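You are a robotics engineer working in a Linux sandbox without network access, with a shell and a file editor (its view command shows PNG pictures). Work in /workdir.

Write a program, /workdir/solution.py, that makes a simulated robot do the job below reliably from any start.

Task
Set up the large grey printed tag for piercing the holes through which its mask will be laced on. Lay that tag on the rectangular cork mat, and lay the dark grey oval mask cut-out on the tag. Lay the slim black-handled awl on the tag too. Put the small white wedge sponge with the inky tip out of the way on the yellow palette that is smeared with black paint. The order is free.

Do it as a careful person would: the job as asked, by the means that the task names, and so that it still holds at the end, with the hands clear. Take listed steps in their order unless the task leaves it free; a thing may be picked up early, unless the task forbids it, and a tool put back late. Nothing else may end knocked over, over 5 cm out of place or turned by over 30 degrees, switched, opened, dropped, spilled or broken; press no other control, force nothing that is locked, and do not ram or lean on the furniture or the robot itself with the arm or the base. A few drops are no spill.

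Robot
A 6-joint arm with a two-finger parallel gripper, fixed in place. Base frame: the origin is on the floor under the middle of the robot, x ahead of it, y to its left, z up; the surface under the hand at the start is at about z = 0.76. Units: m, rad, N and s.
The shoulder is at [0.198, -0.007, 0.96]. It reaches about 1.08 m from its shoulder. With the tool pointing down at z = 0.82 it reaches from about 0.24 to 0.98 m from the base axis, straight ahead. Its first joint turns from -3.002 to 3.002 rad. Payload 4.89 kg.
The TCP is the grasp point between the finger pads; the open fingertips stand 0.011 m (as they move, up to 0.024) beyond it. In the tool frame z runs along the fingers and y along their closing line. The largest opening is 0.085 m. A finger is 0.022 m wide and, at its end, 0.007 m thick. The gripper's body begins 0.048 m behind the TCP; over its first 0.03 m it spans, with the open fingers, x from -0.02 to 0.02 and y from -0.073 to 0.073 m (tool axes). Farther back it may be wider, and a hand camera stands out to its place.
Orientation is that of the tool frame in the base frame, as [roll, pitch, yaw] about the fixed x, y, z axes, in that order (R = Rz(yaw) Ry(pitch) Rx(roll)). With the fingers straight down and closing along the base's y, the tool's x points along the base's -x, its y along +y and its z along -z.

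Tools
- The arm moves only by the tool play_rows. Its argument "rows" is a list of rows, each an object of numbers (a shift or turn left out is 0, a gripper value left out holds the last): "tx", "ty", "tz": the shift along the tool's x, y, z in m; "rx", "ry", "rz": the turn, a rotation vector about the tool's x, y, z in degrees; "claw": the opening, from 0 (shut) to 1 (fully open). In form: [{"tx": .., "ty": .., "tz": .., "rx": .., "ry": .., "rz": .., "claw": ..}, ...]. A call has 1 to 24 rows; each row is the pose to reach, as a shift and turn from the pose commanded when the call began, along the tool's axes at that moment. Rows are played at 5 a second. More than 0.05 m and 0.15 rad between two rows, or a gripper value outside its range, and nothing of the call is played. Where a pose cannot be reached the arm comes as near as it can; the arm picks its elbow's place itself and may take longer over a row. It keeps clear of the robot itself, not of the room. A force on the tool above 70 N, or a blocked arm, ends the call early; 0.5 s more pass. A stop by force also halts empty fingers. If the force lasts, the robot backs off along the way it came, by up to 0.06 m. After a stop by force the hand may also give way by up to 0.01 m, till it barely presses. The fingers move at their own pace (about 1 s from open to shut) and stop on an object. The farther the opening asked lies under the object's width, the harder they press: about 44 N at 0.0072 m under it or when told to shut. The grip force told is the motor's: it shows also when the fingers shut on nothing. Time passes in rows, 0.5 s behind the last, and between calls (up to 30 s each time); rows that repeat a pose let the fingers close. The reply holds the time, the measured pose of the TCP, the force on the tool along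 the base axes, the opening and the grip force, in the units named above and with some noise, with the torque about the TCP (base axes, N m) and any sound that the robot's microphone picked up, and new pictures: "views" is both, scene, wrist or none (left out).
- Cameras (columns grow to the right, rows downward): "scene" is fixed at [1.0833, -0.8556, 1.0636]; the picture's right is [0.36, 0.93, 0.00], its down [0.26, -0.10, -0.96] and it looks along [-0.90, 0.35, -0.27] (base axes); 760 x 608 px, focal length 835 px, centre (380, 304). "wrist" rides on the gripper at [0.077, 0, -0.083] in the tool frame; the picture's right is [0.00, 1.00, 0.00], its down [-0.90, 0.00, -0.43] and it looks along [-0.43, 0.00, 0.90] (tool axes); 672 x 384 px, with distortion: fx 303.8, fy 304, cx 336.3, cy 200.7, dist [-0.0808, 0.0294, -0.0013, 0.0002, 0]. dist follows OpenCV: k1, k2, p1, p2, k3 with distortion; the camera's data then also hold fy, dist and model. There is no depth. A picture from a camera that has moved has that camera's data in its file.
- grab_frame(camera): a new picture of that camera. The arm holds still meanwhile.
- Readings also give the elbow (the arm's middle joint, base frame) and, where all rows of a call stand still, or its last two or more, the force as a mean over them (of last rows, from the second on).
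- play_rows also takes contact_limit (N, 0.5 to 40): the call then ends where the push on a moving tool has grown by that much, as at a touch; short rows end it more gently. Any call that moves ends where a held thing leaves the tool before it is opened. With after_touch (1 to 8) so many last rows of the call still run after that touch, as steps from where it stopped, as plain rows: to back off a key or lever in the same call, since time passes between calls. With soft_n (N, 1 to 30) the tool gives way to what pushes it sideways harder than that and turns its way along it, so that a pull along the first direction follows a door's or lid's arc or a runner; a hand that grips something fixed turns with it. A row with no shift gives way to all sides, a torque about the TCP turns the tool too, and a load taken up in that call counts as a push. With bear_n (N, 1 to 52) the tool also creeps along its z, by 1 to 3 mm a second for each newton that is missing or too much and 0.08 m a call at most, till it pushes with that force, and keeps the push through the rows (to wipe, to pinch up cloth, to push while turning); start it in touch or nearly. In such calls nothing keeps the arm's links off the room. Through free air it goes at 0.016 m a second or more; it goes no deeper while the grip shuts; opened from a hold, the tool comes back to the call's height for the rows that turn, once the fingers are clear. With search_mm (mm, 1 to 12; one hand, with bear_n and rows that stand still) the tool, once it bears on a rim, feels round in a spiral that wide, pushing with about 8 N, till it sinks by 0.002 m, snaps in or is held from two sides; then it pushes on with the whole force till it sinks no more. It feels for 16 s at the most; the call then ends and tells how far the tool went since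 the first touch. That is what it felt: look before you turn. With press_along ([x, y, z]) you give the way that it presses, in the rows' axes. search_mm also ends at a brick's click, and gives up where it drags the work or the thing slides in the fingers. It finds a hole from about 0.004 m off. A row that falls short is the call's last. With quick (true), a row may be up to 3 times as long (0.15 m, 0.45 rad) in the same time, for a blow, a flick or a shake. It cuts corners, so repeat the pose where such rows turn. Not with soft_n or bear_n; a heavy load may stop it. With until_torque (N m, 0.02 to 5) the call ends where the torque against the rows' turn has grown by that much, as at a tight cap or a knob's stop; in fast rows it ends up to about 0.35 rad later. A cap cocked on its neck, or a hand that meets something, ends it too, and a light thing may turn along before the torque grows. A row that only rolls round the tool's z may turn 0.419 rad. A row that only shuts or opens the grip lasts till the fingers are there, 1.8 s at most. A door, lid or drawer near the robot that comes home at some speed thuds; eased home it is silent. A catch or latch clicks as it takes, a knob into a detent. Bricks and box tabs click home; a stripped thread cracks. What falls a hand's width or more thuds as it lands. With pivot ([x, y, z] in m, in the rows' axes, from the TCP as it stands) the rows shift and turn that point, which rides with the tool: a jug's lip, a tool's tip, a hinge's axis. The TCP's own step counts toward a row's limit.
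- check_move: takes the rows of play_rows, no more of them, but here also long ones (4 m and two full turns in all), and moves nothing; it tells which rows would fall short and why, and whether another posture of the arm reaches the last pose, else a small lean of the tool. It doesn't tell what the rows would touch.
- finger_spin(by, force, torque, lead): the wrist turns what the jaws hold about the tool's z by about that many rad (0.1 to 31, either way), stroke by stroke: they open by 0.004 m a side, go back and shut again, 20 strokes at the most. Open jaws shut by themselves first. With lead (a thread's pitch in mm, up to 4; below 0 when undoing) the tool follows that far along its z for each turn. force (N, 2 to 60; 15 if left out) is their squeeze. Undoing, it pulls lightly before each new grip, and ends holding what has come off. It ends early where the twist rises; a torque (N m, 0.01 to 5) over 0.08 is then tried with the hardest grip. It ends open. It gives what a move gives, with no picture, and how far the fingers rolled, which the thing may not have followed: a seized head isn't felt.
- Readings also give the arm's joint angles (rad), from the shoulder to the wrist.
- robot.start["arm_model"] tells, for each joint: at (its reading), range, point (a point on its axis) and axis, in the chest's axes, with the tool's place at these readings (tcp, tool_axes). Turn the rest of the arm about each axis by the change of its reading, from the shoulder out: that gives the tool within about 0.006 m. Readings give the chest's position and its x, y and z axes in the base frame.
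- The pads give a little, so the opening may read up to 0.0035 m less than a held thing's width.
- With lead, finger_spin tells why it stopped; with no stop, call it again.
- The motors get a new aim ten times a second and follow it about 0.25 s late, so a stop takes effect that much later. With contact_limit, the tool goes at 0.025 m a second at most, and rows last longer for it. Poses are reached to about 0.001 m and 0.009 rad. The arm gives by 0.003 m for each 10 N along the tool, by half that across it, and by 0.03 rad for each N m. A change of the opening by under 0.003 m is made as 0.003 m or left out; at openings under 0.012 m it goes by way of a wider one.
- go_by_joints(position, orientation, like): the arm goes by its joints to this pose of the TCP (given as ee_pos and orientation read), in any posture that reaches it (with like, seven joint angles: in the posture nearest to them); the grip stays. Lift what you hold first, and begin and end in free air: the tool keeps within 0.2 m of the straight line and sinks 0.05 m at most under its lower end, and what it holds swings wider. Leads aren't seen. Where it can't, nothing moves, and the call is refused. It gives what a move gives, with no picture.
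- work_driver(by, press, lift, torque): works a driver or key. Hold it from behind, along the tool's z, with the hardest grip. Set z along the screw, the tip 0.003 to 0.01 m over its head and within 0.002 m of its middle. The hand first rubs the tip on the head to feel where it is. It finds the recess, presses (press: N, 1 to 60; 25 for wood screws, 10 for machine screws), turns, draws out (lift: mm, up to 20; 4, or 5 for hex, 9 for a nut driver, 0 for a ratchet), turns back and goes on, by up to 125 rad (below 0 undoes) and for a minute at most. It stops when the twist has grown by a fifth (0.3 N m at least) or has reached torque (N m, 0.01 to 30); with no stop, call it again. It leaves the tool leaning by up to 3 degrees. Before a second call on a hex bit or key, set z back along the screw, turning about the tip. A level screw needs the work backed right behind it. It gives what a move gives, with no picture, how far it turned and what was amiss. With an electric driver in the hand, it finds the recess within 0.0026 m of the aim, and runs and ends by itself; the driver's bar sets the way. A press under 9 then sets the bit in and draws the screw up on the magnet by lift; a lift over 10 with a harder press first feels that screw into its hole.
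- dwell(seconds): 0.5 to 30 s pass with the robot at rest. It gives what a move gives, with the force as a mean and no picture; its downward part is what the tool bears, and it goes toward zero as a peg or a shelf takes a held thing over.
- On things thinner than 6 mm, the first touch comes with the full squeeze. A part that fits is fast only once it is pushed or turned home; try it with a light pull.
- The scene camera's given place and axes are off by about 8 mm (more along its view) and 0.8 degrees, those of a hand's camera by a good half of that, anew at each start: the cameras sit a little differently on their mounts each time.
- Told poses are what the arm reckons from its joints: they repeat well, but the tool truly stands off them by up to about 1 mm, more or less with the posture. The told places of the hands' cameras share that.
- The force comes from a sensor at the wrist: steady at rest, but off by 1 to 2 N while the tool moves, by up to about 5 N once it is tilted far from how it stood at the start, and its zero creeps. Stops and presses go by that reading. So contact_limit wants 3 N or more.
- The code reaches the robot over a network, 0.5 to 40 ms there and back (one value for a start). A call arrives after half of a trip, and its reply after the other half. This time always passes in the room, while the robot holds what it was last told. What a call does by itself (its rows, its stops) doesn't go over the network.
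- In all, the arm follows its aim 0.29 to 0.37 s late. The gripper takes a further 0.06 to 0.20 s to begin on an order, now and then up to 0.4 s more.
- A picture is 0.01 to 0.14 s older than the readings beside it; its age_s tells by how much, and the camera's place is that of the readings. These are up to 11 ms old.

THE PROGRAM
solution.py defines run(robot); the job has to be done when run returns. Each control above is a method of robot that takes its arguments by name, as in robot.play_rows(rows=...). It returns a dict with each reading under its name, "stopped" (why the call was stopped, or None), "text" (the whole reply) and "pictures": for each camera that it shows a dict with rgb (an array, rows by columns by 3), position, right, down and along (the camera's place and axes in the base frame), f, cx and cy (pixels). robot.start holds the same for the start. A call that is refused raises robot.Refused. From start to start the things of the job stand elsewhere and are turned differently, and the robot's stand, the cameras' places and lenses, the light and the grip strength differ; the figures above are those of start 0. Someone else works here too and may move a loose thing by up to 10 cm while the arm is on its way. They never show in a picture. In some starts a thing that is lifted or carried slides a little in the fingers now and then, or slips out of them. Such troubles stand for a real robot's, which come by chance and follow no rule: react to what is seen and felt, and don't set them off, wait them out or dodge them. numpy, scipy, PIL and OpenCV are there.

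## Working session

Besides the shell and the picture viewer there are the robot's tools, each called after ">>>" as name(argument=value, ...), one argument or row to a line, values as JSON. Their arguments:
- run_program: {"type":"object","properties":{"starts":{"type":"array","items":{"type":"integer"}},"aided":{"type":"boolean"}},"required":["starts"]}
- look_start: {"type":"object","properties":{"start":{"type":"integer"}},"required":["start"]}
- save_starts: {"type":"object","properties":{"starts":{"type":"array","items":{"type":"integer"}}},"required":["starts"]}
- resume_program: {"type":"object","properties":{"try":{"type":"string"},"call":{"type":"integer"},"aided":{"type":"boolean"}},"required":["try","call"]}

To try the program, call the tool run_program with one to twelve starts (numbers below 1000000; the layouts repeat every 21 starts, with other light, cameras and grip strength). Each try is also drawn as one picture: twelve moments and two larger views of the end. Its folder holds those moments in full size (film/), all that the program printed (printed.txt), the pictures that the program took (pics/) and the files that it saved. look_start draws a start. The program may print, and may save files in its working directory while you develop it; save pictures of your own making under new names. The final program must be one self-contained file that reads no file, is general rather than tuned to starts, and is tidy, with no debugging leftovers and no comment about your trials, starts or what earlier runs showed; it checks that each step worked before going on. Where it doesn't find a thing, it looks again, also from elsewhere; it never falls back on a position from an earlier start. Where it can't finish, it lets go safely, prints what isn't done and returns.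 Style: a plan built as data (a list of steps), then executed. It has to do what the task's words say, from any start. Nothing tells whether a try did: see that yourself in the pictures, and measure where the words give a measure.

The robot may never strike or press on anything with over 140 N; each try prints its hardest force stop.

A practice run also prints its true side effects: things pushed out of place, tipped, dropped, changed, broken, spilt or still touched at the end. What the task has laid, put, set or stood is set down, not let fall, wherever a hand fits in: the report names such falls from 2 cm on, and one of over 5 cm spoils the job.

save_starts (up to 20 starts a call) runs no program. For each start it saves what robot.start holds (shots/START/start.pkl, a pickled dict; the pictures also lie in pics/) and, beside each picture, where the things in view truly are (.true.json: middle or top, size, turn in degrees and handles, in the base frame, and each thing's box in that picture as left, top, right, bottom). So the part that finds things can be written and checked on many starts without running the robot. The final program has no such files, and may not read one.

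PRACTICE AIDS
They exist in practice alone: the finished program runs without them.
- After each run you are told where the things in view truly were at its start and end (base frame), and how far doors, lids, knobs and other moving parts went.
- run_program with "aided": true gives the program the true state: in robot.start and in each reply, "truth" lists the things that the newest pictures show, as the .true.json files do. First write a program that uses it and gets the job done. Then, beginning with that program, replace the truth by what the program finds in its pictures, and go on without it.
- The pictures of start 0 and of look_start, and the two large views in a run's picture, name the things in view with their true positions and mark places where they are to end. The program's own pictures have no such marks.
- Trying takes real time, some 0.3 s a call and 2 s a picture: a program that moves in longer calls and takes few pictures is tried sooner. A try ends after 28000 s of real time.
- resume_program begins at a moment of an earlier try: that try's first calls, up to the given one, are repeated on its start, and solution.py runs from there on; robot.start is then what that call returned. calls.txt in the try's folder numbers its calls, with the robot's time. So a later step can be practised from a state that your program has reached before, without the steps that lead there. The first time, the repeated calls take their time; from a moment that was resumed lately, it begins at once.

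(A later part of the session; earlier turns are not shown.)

```bash
cd /workdir/dev; cat p6.py
```

```text
# ------------------------------------------------------ moving and looking

WANTED_ROOM = 0.014


def look_pose(point, height, yaw, opening, slant=np.zeros(3)):
    """The camera over the point, which then shows in the part of the picture that the fingers leave free."""
    axes = turn(slant) @ leaning(yaw, 0, 13)
    return Pose(point + turn(slant) @ UP * height - axes @ CAMERA_AT, axes, opening)


class Scout:
    """Travels over the table without touching anything, and keeps track of the things on it."""

    def __init__(self, robot):
        self.robot, self.arm = robot, Arm(robot)
        self.mount = np.zeros(6)
        self.bench = None
        self.grip = None
        self.fresh = []
        self.seen_in = {}
        self.doubted = {}
        scene = robot.start["pictures"]["scene"]
        ray = np.add(scene["along"], np.multiply(scene["down"], (0.6 * len(scene["rgb"]) - scene["cy"]) / scene["f"]))
        self.centre = scene["position"] + ray * (TABLE_GUESS - scene["position"][2]) / ray[2]

    @property
    def idle_opening(self):
        return self.grip.shut if self.grip else FULL_OPENING

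    def route(self, goal, floor, aside):
        """Up to the floor, across, and down; None if that is out of reach.  A load goes with a bow to one side."""
        chain, start = self.arm.chain, self.arm.aim
        ends, (first, last) = zip(self.arm.raised(start, floor), self.arm.raised(goal, floor))
        line, rotation = ends[1].at - ends[0].at, turn_between(start.axes, goal.axes)
        halfway = turn_between(start.axes @ turn(rotation / 2), chain.forward((first + last) / 2)[1])
        count = int(max(np.abs(last - first).max() / 0.11, (np.linalg.norm(line) + 2 * abs(aside)) / 0.025)) + 1
        way = [ends[0]]
        for part in np.arange(1, count) / count:
            at, axes = chain.forward(first + (last - first) * part)[:2]
            if self.grip:
                at = ends[0].at + line * part + heading(bearing(line) + np.pi / 2) * aside * np.sin(np.pi * part)
                axes = start.axes @ turn(rotation * part) if np.linalg.norm(halfway) < 1.2 else axes
            way.append(Pose(at, axes, start.opening + (goal.opening - start.opening) * part))
        return way + [ends[1], goal] if not self.grip or all(chain.solve(pose) is not None for pose in way[2::3]) else None

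    def clearance(self, pose, tops):
        if not self.grip:
            return room(balls_at(pose), tops)
        balls = balls_at(pose, self.grip.load)
        return min(room(balls, tops), self.bench.over_table(balls))

    def travel(self, goal):
        """An empty hand goes high over everything; a load goes as low as the things around allow."""
        start = self.arm.aim
        floor = min(start.at[2], goal.at[2])
        if not self.grip and gap(start.at, goal.at) > 0.03:
            floor = max(floor, self.centre[2] + 0.14)
        tops = self.bench.obstacles(self.grip and self.grip.thing) if self.bench else np.zeros((0, 3))
        ends = [(pose.at, self.clearance(pose, tops) - 0.003) for pose in (start, goal)]
        choices = itertools.product(np.arange(0, 0.2, 0.02), (0, 0.04, -0.04, 0.08, -0.08, 0.12, -0.12) if self.grip else (0,))
        best, least_lack = None, 0.01
        for lift, aside in sorted(choices, key=lambda choice: choice[0] + 0.3 * abs(choice[1])):
            way = self.route(goal, floor + lift, aside)
            if way:
                lack = max(min([0.018] + [spare + 0.15 * gap(pose.at, at) for at, spare in ends]) - self.clearance(pose, tops)
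                           for pose in way)
                if lack < least_lack:
                    best, least_lack = way, lack
                if lack <= 0:
                    break
        if best is None:
            raise Trouble("there is no free way for the hand")
        dev('travel', np.round(goal.at, 3), 'lift %.2f aside %.2f room %.3f' % (lift, aside, min(self.clearance(p, tops) for p in best))) if self.grip else 0  #DEV
        self.arm.move(*best, stride=0.03 if self.grip else 0.045)
        self.arm.settle()

    def choose(self, options, *ignored, least=-0.003):
        """Of (cost, poses, result), the result with the best balance of cost and room that is in reach."""
        chain, tops = self.arm.chain, self.bench.obstacles(*ignored)
        best, best_value = None, -np.inf
        for cost, poses, result in sorted(options, key=lambda option: option[0]):
            if WANTED_ROOM - cost <= best_value:
                break
            poses = poses() if callable(poses) else poses
            spare = min([WANTED_ROOM] + [room(balls_at(pose), tops) for pose in poses])
            cost += 0.01 * sum(any(pose.is_near(stop, 0.03, 0.15) for pose in poses) for stop in self.arm.blocked)
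            if spare < least or spare - cost <= best_value:
                continue
            angles = list(itertools.takewhile(lambda q: q is not None, (chain.solve(pose, JOINT_SPARE) for pose in poses)))
            if len(angles) == len(poses):
                wrists = np.vstack([chain.wrist_balls(q) for q in angles])
                cost += 0.008 * (np.ptp(angles, axis=0)[5] > np.pi)
                if spare - cost > best_value and min(room(wrists, tops), self.bench.over_table(wrists)) > 0:
                    best, best_value = result, spare - cost
                    self.why = 'room %.4f cost %.4f' % (spare, cost)  #DEV
        return best

    def picture(self):
        view = View(self.robot.grab_frame(camera="wrist")["pictures"]["wrist"], self.mount, self.arm.pose.opening)
        devshot(self, view)  #DEV
        return view

    def arc(self, farther, facing):
        """Six camera poses on an arc around the robot, about the part of the table that the scene camera is trained on."""
        chain, poses = self.arm.chain, []
        distance, middle = gap(self.centre, chain.base), bearing(self.centre - chain.base)
        for angle in middle + np.radians(np.arange(-35, 36, 2)):
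            points = (chain.base + heading(angle) * (distance + farther - nearer) + UP * self.centre[2]
                      for nearer in np.arange(0, 0.2, 0.02))
            choices = (look_pose(point, 0.36, angle + facing, self.idle_opening) for point in points)
            poses += itertools.islice(filter(chain.reaches, choices), 1)
        return [poses[round(index)] for index in np.linspace(0, len(poses) - 1, 6)] if poses else []

    def survey(self):
        """Pictures of the table from three arcs."""
        views = []
        for farther, facing in ((-0.16, 1.5 * np.pi), (0.03, np.pi), (0.2, 0.5 * np.pi)):
            poses = self.arc(farther, facing)
            if poses and gap(poses[-1].at, self.arm.aim.at) < gap(poses[0].at, self.arm.aim.at):
                poses.reverse()
            for pose in poses:
                self.travel(pose)
                views.append(self.picture())
        return views

    def touch_down(self, pose, deeper=0.012):
        """Lower the hand to just over the pose, then on until it meets something."""
        self.arm.move(pose.moved(UP * 0.009), stride=0.015)
        stopped = self.arm.play([pose.moved(-UP * deeper)], stride=0.002, contact_limit=3.5)
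        if not stopped or "changed by" not in stopped:
            raise Trouble(stopped or "nothing was felt where the surface should be")

    def feel_table(self):
        """The table's height, by a light touch on a bare spot; a second spot is tried if the first one surprises."""
        bench, touched = self.bench, []
        bare = ndimage.distance_transform_edt(~bench.contours & (bench.litter == 0) & (bench.insets > 0.03)) * bench.grid.pitch
        spots = bench.grid.points(bare > 0.02, 10)
        for _ in range(2):
            poses = [standing(spot, downward(bearing(self.arm.chain.base - spot)), [0.03], bench.table + 0.015)
                     for spot in spots if all(gap(spot, other) > 0.1 for other in touched)]
            pose = self.choose((0.05 * gap(pose.at, self.centre), [pose.moved(UP * 0.04), pose], pose) for pose in poses)
            if pose is None:
                break
            self.travel(pose.moved(UP * 0.04))
            self.touch_down(pose, 0.03)
            touched.append(self.arm.pose.at - UP * finger_reach(pose.opening))
            self.arm.move(pose.moved(UP * 0.04))
            if abs(touched[0][2] - bench.table) < 0.002:
                break
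        return min((point[2] for point in touched), default=bench.table)

    def chart(self, views):
        """Map the table anew and search it for the things whose places are not known."""
        earlier, self.bench = self.bench, Bench(views, self.centre)
        known = earlier.places
        for thing in (MAT, PALETTE, TAG, MASK, AWL, SPONGE):
            place = known.get(thing) or self.bench.search(thing, views)
            devplace('survey', place)  #DEV
            if thing in known or place.score >= 0.8 * thing.least_score:
                self.bench.take_out(place)
                self.bench.places[thing] = place
        if known:
            self.bench.strewn |= earlier.strewn
            self.bench.gather()

    def explore(self):
        """Learn the camera's mount, the table and the places of all things."""
        self.arm.leave_mast()
        self.arm.move(self.arm.raised(self.arm.aim, self.centre[2] + 0.24)[0].opened(FULL_OPENING))
        views = self.survey()
        self.mount[:] = calibrate(views, self.centre)
        self.bench = Bench(views, self.centre)
        self.centre = at_height(self.centre, self.feel_table())
        self.mount[:] = calibrate(views, self.centre)
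        dev('table %.4f' % self.centre[2], np.round(self.mount, 4))  #DEV
        self.chart(views)

    def look(self, place, apart_from):
        """A picture of a place from above, taken well away from these earlier ones."""
        outward = heading(bearing(place.at - self.arm.chain.base) - np.pi / 2)
        along = heading(bearing(place.at - self.arm.chain.base))
        slants = [0 * along] + [outward * a for a in (0.2, 0.4)] + [along * a + outward * b for a in (0.3, -0.3) for b in (0, 0.25)]
        height = 0.25 + 0.5 * place.thing.radius
        options = []
        for yaw, slant in itertools.product(np.radians(np.arange(0, 360, 15)), slants):
            pose = look_pose(place.at, height, yaw, self.idle_opening, slant)
            camera = pose.world(CAMERA_AT)
            breadth = np.abs((place.outline - place.at) @ heading(yaw)).max()
            cost = (0.02 * np.linalg.norm(slant) + 0.5 * max(breadth - 0.065, 0)
                    + 0.002 * np.linalg.norm(turn_between(self.arm.aim.axes, pose.axes))
                    + sum(max(0.12 - gap(camera, view.told_at), 0) for view in apart_from))
            options.append((cost, [pose], pose))
        pose = self.choose(options)
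        if pose is None:
            raise Trouble(f"the camera cannot get over the {place.thing.name}")
        self.travel(pose)
        self.fresh.append(self.picture())
        return self.fresh[-1]

    def spot(self, expected, views, reach):
        """The best fit near the expected place, at the height that the thing has there."""
        thing, bench = expected.thing, self.bench
        near, far = (find(thing, views[-1:], expected.at, radius) for radius in (0.012, reach))
        place = near if near.is_like(expected, 0.01) and near.score > 0.8 * far.score else far
        level = bench.level(thing, place.at)
        if thing is MASK and len(views) > 1:
            place = max((views[-1].slid(place, z) for z in np.arange(bench.table, bench.table + 0.08, 0.001)),
                        key=lambda p: likeness(views[-2:], p.outline, Grid(p.at + UP * thing.rise, 0.06, 0.001)) or 0)
            level = place.at[2] if bench.is_raised(place) else bench.level(thing, place.at)
        if abs(level - expected.at[2]) > 0.002:
            place = find(thing, views[-1:], views[-1].slid(place, level).at, 0.02)
        devplace('spot', place)  #DEV
        return views[-1].slid(place, level)

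    def follow(self, expected):
        """A thing's place from a picture that shows all of it; looks from up to four sides.  None if it is not there."""
        thing, views, known = expected.thing, [], expected
        for attempt in range(4):
            reusable = [view for view in self.fresh if not views and view.shows(expected)]
            views.append(reusable[-1] if reusable else self.look(expected, views))
            if thing is MASK and attempt == 0 and self.bench.is_raised(expected):
                views.append(self.look(expected, views))
            place = self.spot(expected, views, 0.13 if attempt < 2 else 0.2)
            unmoved = place.is_like(known, 0.01)
            if place.score >= thing.least_score * (0.7 if unmoved else 1):
                if views[-1].shows(place) and (unmoved or thing is not MASK or len(views) > 1):
                    self.seen_in[thing] = views[-1]
                    return place
                expected = place
        return None

    def locate(self, thing):
        """Where a thing lies now.  Looks where it was, then from other sides, then all over the table."""
        place = self.follow(self.bench.places[thing]) if thing in self.bench.places else None
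        if place is None:
            self.bench.places.pop(thing, None)
            self.chart(self.survey())
            place = self.follow(self.bench.places[thing]) if thing in self.bench.places else None
        if place is None:
            raise Trouble(f"the {thing.name} is nowhere to be seen")
        self.bench.places[thing] = place
        return place

    def confirm(self, thing):
        """A last look before touching: raises Trouble if the thing seems moved, unless that just proved wrong."""
        place, doubted = self.bench.places[thing], self.doubted.pop(thing, None)
        grid = Grid(place.at + UP * thing.rise, thing.radius + 0.02, 0.001)
        alike = likeness([self.seen_in[thing], self.picture()], place.outline, grid, slack=2)
        dev('confirm', thing.name, alike and round(alike, 2))  #DEV
        self.fresh = []
        if alike is not None and alike < 0.4 and not (doubted and doubted.is_like(place, 0.004)):
            self.doubted[thing] = place
            raise Trouble(f"the {thing.name} has been moved")
```

```bash
cd /workdir/dev; cat p7.py; cat ../build.sh; cat tail.py hooks.py
```

```text
# ---------------------------------------------------------------- handling

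PUSH_FORCE, DRAG_FORCE = 3.5, 6.0


@dataclass
class Step:
    thing: Thing
    onto: Thing
    goals: object        # yields (cost, place) for the thing
    core: float          # share of the thing's outline that has to lie over the support

    def __str__(self):
        return f"lay the {self.thing.name} on the {self.onto.name}"


class Worker(Scout):
    """Takes things up and lays them down."""

    def holds(self):
        reading = self.arm.reading
        if self.grip.thing is SPONGE:
            return reading["finger_force"] > 0.5
        return reading["opening"] > (0.008 if self.grip.thing is AWL else 0.00025)

    def plan_transfer(self, place, grips, goals, *ignored, least=-0.003):
        """A grip and a goal such that the hand fits in at both ends, with at least this much room."""
        goals, options = sorted(goals, key=lambda goal: goal[0])[:120], []
        for grip in grips:
            taking, laying = [placed(pose, place) for pose in grip.taking()] if place else [], grip.laying()
            if not taking or self.choose([(0, taking, True)], grip.thing, *ignored, least=least):
                options += [(grip.cost + cost, functools.partial(both_ends, taking, laying, goal), (grip, goal))
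                            for cost, goal in goals]
        return self.choose(options, grips[0].thing, *ignored, least=least) if grips else None

    def take(self, place, grip):
        arm = self.arm
        over, near, there = (placed(pose, place) for pose in grip.taking())
        self.travel(over)
        self.confirm(place.thing)
        if isinstance(grip, Pinch):
            arm.move(near, stride=0.02)
            arm.move(there, stride=0.005, contact_limit=6)
            arm.set_opening(grip.shut)
        else:
            arm.move(near.moved(UP * 0.025), stride=0.02)
            arm.move(near, there, stride=0.005, contact_limit=6)
            arm.move(*(placed(pose, place) for pose in grip.shutting(self.bench.is_raised(place))), stride=0.006)
        self.grip = grip
        arm.move(arm.aim.moved(UP * 0.028), stride=0.01)
        dev('took', place.thing.name, arm.reading['opening'], arm.reading['finger_force'])  #DEV
        if not self.holds():
            raise Trouble(f"the {place.thing.name} is not in the fingers")

    def lay(self, goal, support=None):
        arm, grip = self.arm, self.grip
        aim = goal if isinstance(grip, Pinch) else grip.aimed(goal)
        there = placed(grip.carrying, aim)
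        self.travel(there.moved(UP * 0.025))
        dev('over', goal.thing.name, arm.reading['opening'], arm.reading['finger_force'])  #DEV
        if not self.holds():
            raise Trouble(f"the {goal.thing.name} is no longer in the fingers")
        if support:
            self.confirm(support)
        if isinstance(grip, Pinch):
            arm.move(there.moved(UP * 0.009), stride=0.015)
            arm.play([there], stride=0.002, contact_limit=3.5)
        else:
            self.touch_down(there)
        dev('touch dz %.4f' % (arm.pose.at[2] - there.at[2]), arm.reading['contact_force'])  #DEV
        self.bench.places[goal.thing], self.grip, self.fresh = goal, None, []
        if isinstance(grip, Pinch):
            arm.set_opening(grip.release)
            arm.move(arm.aim.moved(UP * 0.02), stride=0.005)
        else:
            arm.set_opening(grip.WIDE)
            arm.move(*(placed(pose, aim) for pose in grip.letting_down()), stride=0.004, swing=0.06)
        arm.move(placed(grip.laying()[0 if isinstance(grip, Pinch) else -1], aim), stride=0.025)

    def move_thick(self, thing, goals, support=None):
        place = self.locate(thing)
        plan = self.plan_transfer(place, list(pinches(thing)), goals)
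        if plan is None:
            raise Trouble(f"the hand does not fit in at the {thing.name} or where it is to go")
        dev('plan', thing.name, self.why, 'grip cost %.4f' % plan[0].cost)  #DEV
        self.take(place, plan[0])
        self.lay(plan[1], support)

    def free_bites(self, place, margin):
        """The bites at which the lower finger passes the table by this margin."""
        return [bite for bite in bites(place.thing)
                if all(self.bench.over_table(balls_at(placed(pose, place))) > margin for pose in bite.taking()[1:])]

    def pushing(self, stretch):
        """The poses and the force that slide a card: from behind its rim, or by a drag on its face, on a bare track."""
        bench, place = self.bench, stretch[0]
        direction = bearing(place.own(stretch[-1].at))
        ahead, left, opening = heading(direction), heading(direction + np.pi / 2), 0.3 * max(place.thing.width, 0.06)
        rear, tips = (place.thing.outline @ ahead[:2]).min(), np.outer([-1, 0, 1], left) * (opening / 2 + 0.007)
        styles = []
        for share, aside in itertools.product((0.4, 0, 0.7, -0.4, -0.7), (0, 0.02, -0.02, 0.05, -0.05)):
            point = ahead * rear * share + left * aside
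            if place.depth(place.world(point + tips)).min() > 0.001:
                styles.append((0.01 + 0.004 * abs(share - 0.4) + 0.1 * abs(aside), [point] * 4, DRAG_FORCE))
        square = abs(np.sin(direction * (2 if place.thing is TAG else 1))) + abs(stretch[-1].yaw - place.yaw) < 0.001
        behind = place.world(np.vstack([ahead * (rear - back) + tips for back in (0.01, 0.03)]))
        if square and place.at[2] < bench.table + 0.004 and not bench.taken(behind, place.thing).any():
            styles.append((0, np.outer(rear - np.linspace(0.017, 0.011, 4), ahead), PUSH_FORCE))
        options = []
        for cost, points, force in styles:
            track = np.vstack([there.world(point + tips) for there, point in zip(stretch, points)])
            cost += 0.05 * bench.read(bench.litter, track).mean()
            for flip, tilt in itertools.product((0, np.pi), (0, 12, -12, 24, -24)) if bench.inset(track).min() > 0 else []:
                axes = leaning(direction + flip, 0, tilt)
                way = [placed(standing(point, axes, [opening], 0), there) for there, point in zip(stretch, points)]
                options.append((cost + 0.0004 * abs(tilt) + 0.0001 * flip, [way[0].moved(UP * 0.06)] + way, (way, force)))
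        return self.choose(options, AWL, place.thing)

    def stroke(self, thing, way, force):
        """Move the fingertips along the table with a steady force on it, so that they neither ride up nor slip."""
        arm = self.arm
        self.travel(way[0].moved(UP * 0.06))
        unloaded = arm.reading["contact_force"][2]
        self.confirm(thing)
        self.touch_down(way[0])
        for last, pose in zip(way, way[1:]):
            missing = force - (arm.reading["contact_force"][2] - unloaded)
            dev('   push F %.1f z %.4f' % (force - missing, arm.pose.at[2]))  #DEV
            pressed = arm.aim.moved(-UP * np.clip(0.0003 * missing, -0.001, 0.00035 * force))
            with contextlib.suppress(Slip):
                arm.move(pressed, pose.moved(UP * (pressed.at[2] - pose.at[2])), stride=0.005, swing=0.04, contact_limit=force + 14)
            card, twist = self.bench.places[thing], turn_between(last.axes, pose.axes) @ last.axes[2]
            self.bench.places[thing] = Place(thing, card.at + pose.at - last.at, card.yaw + twist)
        lifted = arm.aim.moved(UP * 0.006 + 0.001 * heading(bearing(way[0].at - way[-1].at)))
        with contextlib.suppress(Slip):
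            arm.move(lifted)
        arm.move(lifted.moved(UP * 0.06))

    def plan_slide(self, place, goals):
        """The cheapest slide to where the card can be taken: its first stroke, and the points that it needs clear."""
        bench, hazards = self.bench, self.bench.hazards(place)
        best, least_cost = None, np.inf
        for effort, end, margin in sorted(bench.brinks(place), key=lambda brink: brink[0]):
            if effort >= least_cost:
                break
            slides = []
            for bow in (0, 0.04, -0.04, 0.08, -0.08):
                stretches = slide(place, end, bow)
                way = sum(stretches, [])
                if bench.inset([there.at for there in way]).min() > min(bench.inset([place.at, end.at])) - 0.002:
                    swept = bench.grid.stencil(*(np.vstack([a.outline, b.outline]) for a, b in zip(way, way[1:])))
                    slides.append((effort + 25 * abs(bow) + hazards[swept].sum(), stretches, swept))
            slides = sorted((option for option in slides if option[0] < least_cost), key=lambda option: option[0])
            grips = self.free_bites(end, margin) if slides else []
            roomy = self.plan_transfer(end, grips, goals, AWL, least=0.006)
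            plan = roomy or self.plan_transfer(end, grips, goals, AWL)
            for cost, stretches, swept in slides if plan else []:
                cost += 0 if roomy else 0.5
                if cost < least_cost and all(map(self.pushing, stretches)):
                    hand = np.vstack([balls_at(placed(pose, end))[:, :3] for pose in plan[0].taking()])
                    needed = np.vstack([bench.grid.points(swept, 2), hand[hand[:, 2] < bench.table + 0.035]])
                    best, least_cost = (self.pushing(stretches[0]), needed), cost
                    why = 'slide cost %.1f effort %.1f to %s twist %.0f stretches %d F %.1f' % (cost, effort, np.round(end.at[:2], 3), np.degrees(end.yaw - place.yaw), len(stretches), best[0][1])  #DEV
        if best is None:
            raise Trouble(f"there is no way to slide the {place.thing.name} to the table's edge")
        dev(why)  #DEV
        return best

    def in_the_way(self, points):
        """The awl or the sponge, if it lies on the table among these points."""
        for thing in (AWL, SPONGE):
            place = self.bench.places.get(thing)
            if place and place.at[2] < self.bench.table + 0.004 and place.depth(points).max() > -0.14:
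                place = self.locate(thing)
                if place.depth(points).max() > -0.014:
                    return place
        return None

    def move_card(self, thing, goals, support):
        """A card is taken where it overhangs; from the bare table it is first slid to the edge, a stretch at a time."""
        goals = list(goals)
        for _ in range(12):
            place = self.locate(thing)
            plan = self.plan_transfer(place, self.free_bites(place, 0.004), goals)
            if plan:
                dev('plan', thing.name, self.why, 'bite', round(np.degrees(plan[0].yaw + place.yaw)), round(plan[0].aside, 3), plan[0].side, 'lay', round(np.degrees(wrap(plan[0].yaw + plan[1].yaw))))  #DEV
                self.take(place, plan[0])
                return self.lay(plan[1], support)
            if self.bench.is_raised(place):
                break
            stroke, needed = self.plan_slide(place, goals)
            blocking = self.in_the_way(needed)
            if blocking:
                self.move_thick(blocking.thing, out_of_the_way(self.bench, blocking, needed))
            else:
                self.stroke(thing, *stroke)
        raise Trouble(f"the fingers cannot get under the {thing.name}")

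    def straighten(self, card, support):
        """Push the corner of a card that sticks out the most back to the rim of its support."""
        corners = support.own(card.outline)
        beyond = np.abs(corners) - [support.thing.length / 2, support.thing.width / 2]
        options = []
        for corner, axis in zip(*np.nonzero(beyond > 0.3 * beyond.max())):
            outward, sideways = np.eye(2)[[axis, 1 - axis]] * np.sign(corners[corner])
            point = support.world(corners[corner] - sideways * 0.012 + outward * 0.018)
            direction = bearing(support.world(-outward) - support.at)
            for flip, tilt in itertools.product((0, np.pi), (0, 12, -12, 24, -24, 36, -36)):
                first = standing(at_height(point, card.at[2]), leaning(direction + flip, 0, tilt), [0.012], self.bench.table)
                shift = heading(direction) * min(beyond[corner, axis] + 0.017 - 0.011 / np.cos(np.radians(tilt)), 0.07)
                cost = 0.0003 * abs(tilt) + 0.5 * (beyond.max() - beyond[corner, axis])
                way = [first.moved(shift * part) for part in (0, 0.5, 1)]
                options.append((cost, [first.moved(UP * 0.06)] + way, (way, 2.5)))
        stroke = self.choose(options, card.thing)
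        if stroke is None:
            raise Trouble(f"the hand cannot get at the {card.thing.name}'s rim")
        self.stroke(card.thing, *stroke)

    def overhang(self, step):
        """How far the thing's core sticks out over its support, as the pictures show it now."""
        support, place = self.locate(step.onto), self.locate(step.thing)
        return -support.depth(place.world(step.thing.outline * step.core)).min()

    def advance(self, step):
        """One try at a step."""
        if self.grip and self.grip.thing is not step.thing:
            return self.let_go()
        support = self.locate(step.onto)
        if self.grip:
            plan = self.plan_transfer(None, [self.grip], step.goals(self))
            return self.lay(plan[1], step.onto) if plan else self.let_go()
        if step.thing is TAG and support.depth(self.locate(TAG).filled()).max() > 0.02:
            return self.straighten(self.bench.places[TAG], support)
        (self.move_card if step.thing in (TAG, MASK) else self.move_thick)(step.thing, step.goals(self), step.onto)

    def prepare(self):
        """Explore the table; returns what stands against that, or None."""
        for _ in range(3):
            try:
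                return self.explore()
            except (Trouble, self.robot.Refused) as trouble:
                dev('TROUBLE', str(trouble)[:150])  #DEV
                problem = str(trouble)
                self.back_off()
        return problem

    def perform(self, step):
        """Work at a step until the pictures show it done; returns what stands against that, or None."""
        problem = None
        for attempt in range(10):
            try:
                places = self.bench.places
                near = all(thing in places for thing in (step.thing, step.onto)) and \
                    places[step.onto].depth(places[step.thing].at)[0] > -0.02
                if near and not self.grip:
                    overhang = self.overhang(step)
                    dev('overhang', step.thing.name, round(overhang, 4))  #DEV
                    if overhang < 0.003 + 0.001 * attempt:
                        return None
                    problem = f"it sticks out by {overhang:.3f} m"
                if attempt < 9:
                    self.advance(step)
            except (Trouble, self.robot.Refused) as trouble:
                dev('TROUBLE', str(trouble)[:150])  #DEV
                problem = str(trouble)
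                self.back_off()
        self.let_go()
        return problem or "it is not on there"

    def back_off(self):
        """After trouble: find out whether the load is still there, and rise clear."""
        arm, self.fresh = self.arm, []
        arm.settle()
        if self.grip and not self.holds():
            thing, self.grip = self.grip.thing, None
            below = arm.aim.at + arm.aim.axes[:, 2] * 0.03
            self.bench.places[thing] = Place(thing, at_height(below, self.bench.level(thing, below)), 0)
        if not self.grip:
            arm.play([arm.aim.opened(max(arm.aim.opening, 0.02))] * 2)
        floor = min(arm.aim.at[2] + (0.02 if self.grip else 0.06), self.centre[2] + 0.14)
        arm.play([arm.raised(arm.aim, floor)[0]], stride=0.01)

    def let_go(self):
        """Set a load down on whatever is under it."""
        arm = self.arm
        if self.grip:
            arm.play([arm.aim.moved(-UP * 0.2)], stride=0.004, contact_limit=3.5)
            arm.play([arm.aim.opened(0.036)] * 3)
            self.back_off()


def both_ends(taking, laying, goal):
    return [placed(pose, goal) for pose in laying] + taking


# -------------------------------------------------------------------- plan

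PLAN = [
    Step(SPONGE, PALETTE, on_paint, 0.5),
    Step(TAG, MAT, square_on_mat, 1.0),
    Step(MASK, TAG, on_far_half, 0.6),
    Step(AWL, TAG, beside_mask, 0.6),
]


def run(robot):
    worker = Worker(robot)
    problem = worker.prepare()
    if problem:
        print(f"Nothing is done ({problem}).")
        return
    problems = {}
    for step in PLAN + PLAN:
        dev('== %s  t=%s' % (step, worker.arm.reading['time_s']))  #DEV
        if not problems.get(step.thing):
            problems[step.thing] = "its support is not in place" if problems.get(step.onto) else worker.perform(step)
    for step in PLAN:
        if problems[step.thing]:
            print(f"Not done: {step} ({problems[step.thing]}).")
#!/bin/bash
cd /workdir
if [ "$1" = final ]; then cat dev/p[0-7].py | grep -v '#DEV' > solution.py; else
 cat dev/p[0-7].py dev/tail.py > solution.py
 if [ -n "$1" ]; then (echo "SEED=0"; cat dev/hooks.py; echo "$1") >> solution.py; fi
fi
python3 -m py_compile solution.py && wc -l solution.py; rm -rf __pycache__

# ---- dev logging
import pickle, traceback
EXCL=None
OUT=open('out.txt','w'); LOG=[]; TRUTH={}; NOW={}
NAMES=dict(tag='printed tag',mat='cork piercing mat',mask='mask cut-out',awl='awl',sponge='wedge sponge',palette='paint palette')
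def dev(*x): print(*x,file=OUT,flush=True)
def devshot(w,view): LOG[-1].update(pos=w.arm.pose.at,rot=w.arm.pose.axes,opening=w.arm.pose.opening,mount=w.mount.copy(),tag='survey' if w.bench is None else 'look'); w.bench and dev('  pic',len(LOG)-1)
def devplace(label,p):
    t=TRUTH.get(NAMES[p.thing.name]); e=''
    if t: e='err %.0fmm'%(1000*gap(p.at,t.get('centre',t.get('top'))))
    dev('  %s %s %.2f'%(label,p.thing.name,p.score),np.round(p.at,4),'%.0f'%np.degrees(wrap(p.yaw)),e)
class Spy:
    def __init__(s,r): s.r=r; s.start=r.start; s.Refused=r.Refused; s.n=0
    def __getattr__(s,k):
        def call(**kw):
            rep=getattr(s.r,k)(**kw); s.n+=1
            if rep.get('stopped') and 'changed by' not in rep['stopped']: dev('  STOP call',s.n,rep['stopped'][:200])
            if 'out of reach' in rep.get('text',''): dev('  SHORT call',s.n,rep['joint angles'],[l for l in rep['text'].split('\n') if 'out of reach' in l][0][40:220])
            if k=='grab_frame': LOG.append(dict(pic=rep['pictures'][kw['camera']],truth=rep.get('truth'),call=s.n))
            for t in rep.get('truth') or []:
                n=t['name']
                if n=='blank tag' or 'top' in t and n!='cork piercing mat' or 'centre' in t and n=='cork piercing mat': continue
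                c=np.array(t.get('centre',t.get('top')))
                if k=='grab_frame' or 'play' in k:
                    o=NOW.get(n)
                    if o is None: NOW[n]=c
                    elif np.linalg.norm(o-c)>0.004 and k=='grab_frame': dev('     [moved call %d] %s'%(s.n,n),o,'->',c,t.get('yaw'),t.get('tilt')); NOW[n]=c
                TRUTH[n]=t
            return rep
        return call
DROP={}; SHOVE=False
#HOOKS
_run=run
def run(robot):
    try: _run(Spy(robot))
    except Exception: dev(traceback.format_exc()); print('CRASH',traceback.format_exc()[-300:])
    for l in LOG: l['pic']=dict(l['pic'],rgb=cv2.imencode('.jpg',np.ascontiguousarray(l['pic']['rgb']),[cv2.IMWRITE_JPEG_QUALITY,99,cv2.IMWRITE_JPEG_SAMPLING_FACTOR,cv2.IMWRITE_JPEG_SAMPLING_FACTOR_444])[1])
    pickle.dump(LOG,open('log.pkl','wb'))

RNG=None
def rng(w):
    global RNG
    if RNG is None: RNG=np.random.default_rng(int(abs(w.robot.start['pictures']['scene']['position'][0])*1e7)+SEED)
    return RNG
_travel=Scout.travel
def travel(self,goal):
    if self.grip and self.grip.thing.name in DROP:
        lo,hi=DROP.pop(self.grip.thing.name); f=rng(self).uniform(lo,hi); dev('TEST drop at %.2f'%f)
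        arm=self.arm; mv=arm.move
        def part(*way,**k):
            mv(*way[:max(1,int(len(way)*f))],**k); o=arm.aim
            arm.play([o.opened(0.05)]*4)
            if not isinstance(self.grip,Pinch):
                arm.play([arm.aim.moved(-arm.aim.axes[:,2]*0.05)],quick=True,stride=0.1)
            arm.play([arm.aim.opened(0)]*3)
            raise Trouble('test: the held thing left the tool')
        arm.move=part
        try: _travel(self,goal)
        finally: del arm.move
    _travel(self,goal)
Scout.travel=travel
_explore=Scout.explore
def explore(self):
    _explore(self)
    if SHOVE:
        p=self.bench.places[TAG]; r=rng(self)
        while 1:
            sh=heading(r.uniform(0,6.28))*r.uniform(0.05,0.11); a=r.uniform(-1,1)*SHOVE
            q=Place(TAG,p.at+sh,p.yaw+a)
            if not self.bench.taken(q.filled(),TAG).any(): break
        dev('TEST shove',np.round(sh,3),round(np.degrees(a)))
        first=standing(p.at,downward(p.yaw+np.pi/2),[0.04],p.at[2])
        if not self.arm.chain.reaches(first): first=standing(p.at,downward(p.yaw-np.pi/2),[0.04],p.at[2])
        self.travel(first.moved(UP*0.06)); self.touch_down(first); o=self.arm.aim.moved(-UP*0.004)
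        e=Pose(o.at+sh,turn(UP*a)@o.axes,o.opening)
        for _ in range(4):
            if not self.arm.play([e],stride=0.005,swing=0.04): break
        self.arm.play([self.arm.aim.moved(UP*0.01)]); self.arm.move(self.arm.aim.moved(UP*0.07))
Scout.explore=explore

RESUME=None
_init=Scout.__init__
def init(self,robot):
    if RESUME is None: return _init(self,robot)
    now=robot.start; robot.start=pickle.load(open('/workdir/shots/%d/start.pkl'%(RESUME%21),'rb')); _init(self,robot)
    self.arm.reading=now; self.arm.aim=self.arm.pose
Scout.__init__=init
```

>>> resume_program(
  try="026_start137",
  call=298,
  aided=true,
)

```text
start 137: the program ran to its end; ended at 1434 s after 210 calls; force stops 1, the hardest at 70 N; side effects: none; picture: runs/029_start137/film.png
truly, at the start (base frame, m): printed tag middle [0.526, -0.552, 0.761], turned -137.0 degrees; cork piercing mat top [0.771, -0.65, 0.768], turned -135.0 degrees; mask cut-out middle [0.53, -0.7, 0.804], turned -135.0 degrees; awl middle [0.287, -0.574, 0.767], turned -116.0 degrees; wedge sponge middle [0.336, -0.623, 0.767]; paint palette middle [0.406, -0.796, 0.765], turned -135.0 degrees; painted sheet middle [0.644, -0.319, 0.76], its own corners [[0.623, -0.2, 0.76], [0.524, -0.299, 0.76], [0.664, -0.439, 0.761], [0.763, -0.34, 0.76]], 100% lying open; rubber stamp middle [0.884, -0.106, 0.799], turned -45.0 degrees; leaf stencil middle [0.626, -0.401, 0.761], its own corners [[0.636, -0.268, 0.761], [0.519, -0.32, 0.761], [0.615, -0.535, 0.76], [0.732, -0.482, 0.761]], 100% lying open; gel plate middle [0.842, -0.247, 0.766], turned -135.0 degrees; elastic offcut middle [0.713, -0.402, 0.761]; small glue bottle middle [0.745, -0.403, 0.768], turned -66.0 degrees
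truly, at the end (base frame, m): printed tag middle [0.774, -0.654, 0.769], turned -43.0 degrees; cork piercing mat top [0.771, -0.651, 0.768], turned -135.0 degrees; mask cut-out middle [0.214, -0.523, 0.761], turned -101.0 degrees; awl middle [0.762, -0.655, 0.776], turned -133.0 degrees; wedge sponge middle [0.401, -0.787, 0.775]; paint palette middle [0.407, -0.796, 0.765], turned -135.0 degrees; coffee mug middle [0.329, -0.747, 0.81], turned -127.0 degrees; plastic spatula middle [0.346, -0.801, 0.764], turned -135.0 degrees; plastic cup middle [0.289, -0.856, 0.797], turned -135.0 degrees; plastic card middle [0.399, -0.823, 0.767], turned -135.0 degrees; rinse jar middle [0.351, -0.894, 0.813], turned -135.0 degrees; long eyelash yarn middle [0.444, -0.768, 0.761]; cord offcut middle [0.445, -0.736, 0.761]; short eyelash yarn middle [0.433, -0.664, 0.761]; computer mouse middle [0.212, -0.796, 0.773], turned -135.0 degrees; thread spool middle [0.528, -0.698, 0.782], turned -135.0 degrees
truly, parts that move: rubber roller turns from 0 (shut) to 360 (open) degrees: -0 at the start, -22.9 to -0 on the way, -9.1 at the end; punch lever turns from 0 (shut) to 24 (open) degrees: -0 at the start, -0 to -0 on the way, -0 at the end; ink pad lid turns from 0 (shut) to 180 (open) degrees: 180 at the start, 180 to 180 on the way, 180 at the end; binder clip handle turns from 0 (shut) to 32 (open) degrees: -0 at the start, -0 to -0 on the way, -0 at the end; water spray trigger turns from 0 (shut) to 20 (open) degrees: -0 at the start, -0 to -0 on the way, -0 at the end
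Not done: lay the mask on the tag (the mask has been moved).
```

```bash
cd /workdir; cat runs/029_start137/out.txt | cut -c1-260 | head -150
```

```text
table 0.7602 [ 0.0041  0.0024 -0.0011  0.0006  0.0032  0.0106]
  survey mat 0.93 [ 0.7711 -0.6502  0.7602] 45 err 1mm
  survey palette 0.40 [ 0.4099 -0.7914  0.7602] 170 err 5mm
  survey tag 0.76 [ 0.7731 -0.6534  0.7682] 47 err 1mm
  survey mask 0.48 [ 0.1825 -0.7051  0.7752] -116 err 185mm
  survey awl 0.81 [ 0.2631 -0.625   0.7602] 174 err 11mm
  survey sponge 0.70 [ 0.4084 -0.7862  0.7692] -172 err 7mm
== lay the sponge on the palette  t=827.1
  pic 18
  spot palette 0.70 [ 0.4079 -0.795   0.7602] 0 err 1mm
  spot sponge 0.79 [ 0.4099 -0.7862  0.7692] -175 err 9mm
overhang sponge -0.0216
== lay the tag on the mat  t=861.1
  pic 19
  spot mat 0.84 [ 0.7711 -0.651   0.7602] 45 err 0mm
  spot tag 0.77 [ 0.7731 -0.6538  0.7682] 47 err 1mm
overhang tag -0.0072
== lay the mask on the tag  t=875.5
  spot tag 0.77 [ 0.7731 -0.6538  0.7682] 47 err 1mm
  pic 20
  spot mask 0.42 [ 0.1748 -0.7112  0.7602] 24 err 192mm
  pic 21
  spot mask 0.37 [ 0.1697 -0.7137  0.7602] 19 err 196mm
  pic 22
  spot mask 0.31 [ 0.1818 -0.7008  0.7602] -114 err 181mm
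slide cost 1.9 effort 1.9 to [ 0.164 -0.582] twist 20 stretches 1 F 6.0
  spot awl 0.62 [ 0.2616 -0.6242  0.7602] 174 err 10mm
  spot awl 0.63 [ 0.2616 -0.6249  0.7602] 174 err 10mm
plan awl room 0.0140 cost 0.0038 grip cost 0.0000
  pic 23
confirm awl 0.8
took awl 0.0139 39.1
travel [ 0.352 -0.594  0.811] lift 0.00 aside 0.04 room 0.023
over awl 0.0137 38.6
touch dz 0.0001 [-0.1, 0.8, 0.5]
     [moved call 68] awl [ 0.252 -0.623  0.767] -> [ 0.342 -0.593  0.767] 174.0 9
  pic 24
  spot mask 0.35 [ 0.1833 -0.7091  0.7602] -126 err 189mm
slide cost 2.3 effort 2.3 to [ 0.166 -0.58 ] twist 40 stretches 2 F 6.0
  pic 25
  spot awl 0.67 [ 0.3516 -0.5897  0.7602] 172 err 10mm
  pic 26
confirm mask 0.2
TROUBLE the mask has been moved
  pic 27
  spot tag 0.77 [ 0.7739 -0.6546  0.7682] 47 err 1mm
  pic 28
  spot mask 0.41 [ 0.1768 -0.7113  0.7602] 24 err 192mm
slide cost 3.0 effort 2.0 to [ 0.164 -0.582] twist -20 stretches 2 F 6.0
  pic 29
  spot awl 0.66 [ 0.3516 -0.5942  0.7602] 174 err 10mm
  pic 30
confirm mask 0.47
TROUBLE the arm fell short
  pic 31
  spot tag 0.77 [ 0.7739 -0.6546  0.7682] 47 err 1mm
  pic 32
  spot mask 0.43 [ 0.177  -0.712   0.7602] 24 err 193mm
slide cost 3.0 effort 2.0 to [ 0.164 -0.582] twist -20 stretches 2 F 6.0
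  pic 33
  spot awl 0.67 [ 0.3516 -0.5942  0.7602] 174 err 10mm
  pic 34
confirm mask 0.51
TROUBLE the arm fell short
  pic 35
  spot tag 0.77 [ 0.7739 -0.6546  0.7682] 47 err 1mm
  pic 36
  spot mask 0.42 [ 0.1756 -0.7119  0.7602] 27 err 193mm
slide cost 3.2 effort 2.2 to [ 0.136 -0.622] twist -40 stretches 2 F 6.0
  pic 37
  spot awl 0.66 [ 0.3516 -0.5942  0.7602] 174 err 10mm
  pic 38
confirm mask 0.44
TROUBLE the arm fell short
  pic 39
  spot tag 0.77 [ 0.7739 -0.6546  0.7682] 47 err 1mm
  pic 40
  spot mask 0.44 [ 0.1763 -0.7134  0.7602] 27 err 194mm
slide cost 3.2 effort 2.2 to [ 0.136 -0.622] twist -40 stretches 2 F 6.0
  pic 41
  spot awl 0.68 [ 0.3524 -0.591   0.7602] 172 err 11mm
  pic 42
confirm mask 0.32
TROUBLE the mask has been moved
  pic 43
  spot tag 0.78 [ 0.7731 -0.6538  0.7682] 47 err 1mm
  pic 44
  spot mask 0.40 [ 0.1772 -0.7129  0.7602] 29 err 193mm
slide cost 3.2 effort 2.2 to [ 0.136 -0.622] twist -40 stretches 2 F 6.0
  pic 45
  spot awl 0.66 [ 0.3516 -0.594   0.7602] 174 err 10mm
  pic 46
confirm mask 0.27
TROUBLE the arm fell short
  pic 47
  spot tag 0.77 [ 0.7731 -0.6542  0.7682] 47 err 1mm
  pic 48
  spot mask 0.43 [ 0.1757 -0.7136  0.7602] 27 err 194mm
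slide cost 3.2 effort 2.2 to [ 0.136 -0.622] twist -40 stretches 2 F 6.0
  pic 49
  spot awl 0.66 [ 0.3516 -0.594   0.7602] 174 err 10mm
  pic 50
confirm mask -0.0
TROUBLE the mask has been moved
  pic 51
  spot tag 0.77 [ 0.7739 -0.6542  0.7682] 47 err 0mm
  pic 52
  spot mask 0.43 [ 0.1782 -0.7135  0.7602] 27 err 194mm
slide cost 3.2 effort 2.2 to [ 0.136 -0.622] twist -40 stretches 2 F 6.0
  pic 53
  spot awl 0.67 [ 0.3524 -0.5908  0.7602] 172 err 11mm
  pic 54
confirm mask 0.46
TROUBLE the arm fell short
  pic 55
  spot tag 0.77 [ 0.7739 -0.6542  0.7682] 47 err 0mm
     [moved call 179] ink roller [ 0.147 -0.682  0.77 ] -> [ 0.147 -0.686  0.77 ] -132.0 0
  pic 56
  spot mask 0.42 [ 0.1767 -0.7127  0.7602] 27 err 193mm
slide cost 3.2 effort 2.2 to [ 0.136 -0.622] twist -40 stretches 2 F 6.0
  pic 57
  spot awl 0.66 [ 0.3516 -0.5948  0.7602] 174 err 10mm
  pic 58
confirm mask 0.03
TROUBLE the mask has been moved
== lay the awl on the tag  t=1352.2
  pic 59
  spot tag 0.77 [ 0.7739 -0.6542  0.7682] 47 err 0mm
  pic 60
  spot awl 0.66 [ 0.3516 -0.5943  0.7602] 174 err 10mm
plan awl room 0.0140 cost -0.0124 grip cost 0.0036
  pic 61
confirm awl 0.86
took awl 0.0139 38.7
travel [ 0.765 -0.645  0.823] lift 0.00 aside 0.04 room 0.028
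over awl 0.0139 39.1
     [moved call 200] awl [ 0.342 -0.593  0.767] -> [ 0.762 -0.656  0.802] -133.0 9
  pic 62
confirm tag 0.71
touch dz 0.0002 [0.0, 0.0, 0.6]
     [moved call 208] awl [ 0.762 -0.656  0.802] -> [ 0.762 -0.655  0.776] -133.0 9
  pic 63
  spot tag 0.76 [ 0.7739 -0.6542  0.7682] 47 err 0mm
  spot awl 0.59 [ 0.7689 -0.6479  0.7692] -133 err 10mm
overhang awl -0.0273
== lay the sponge on the palette  t=1418.7
  pic 64
  spot palette 0.72 [ 0.4071 -0.795   0.7602] 0 err 1mm
  spot sponge 0.80 [ 0.4091 -0.7877  0.7692] -177 err 8mm
overhang sponge -0.0235
```

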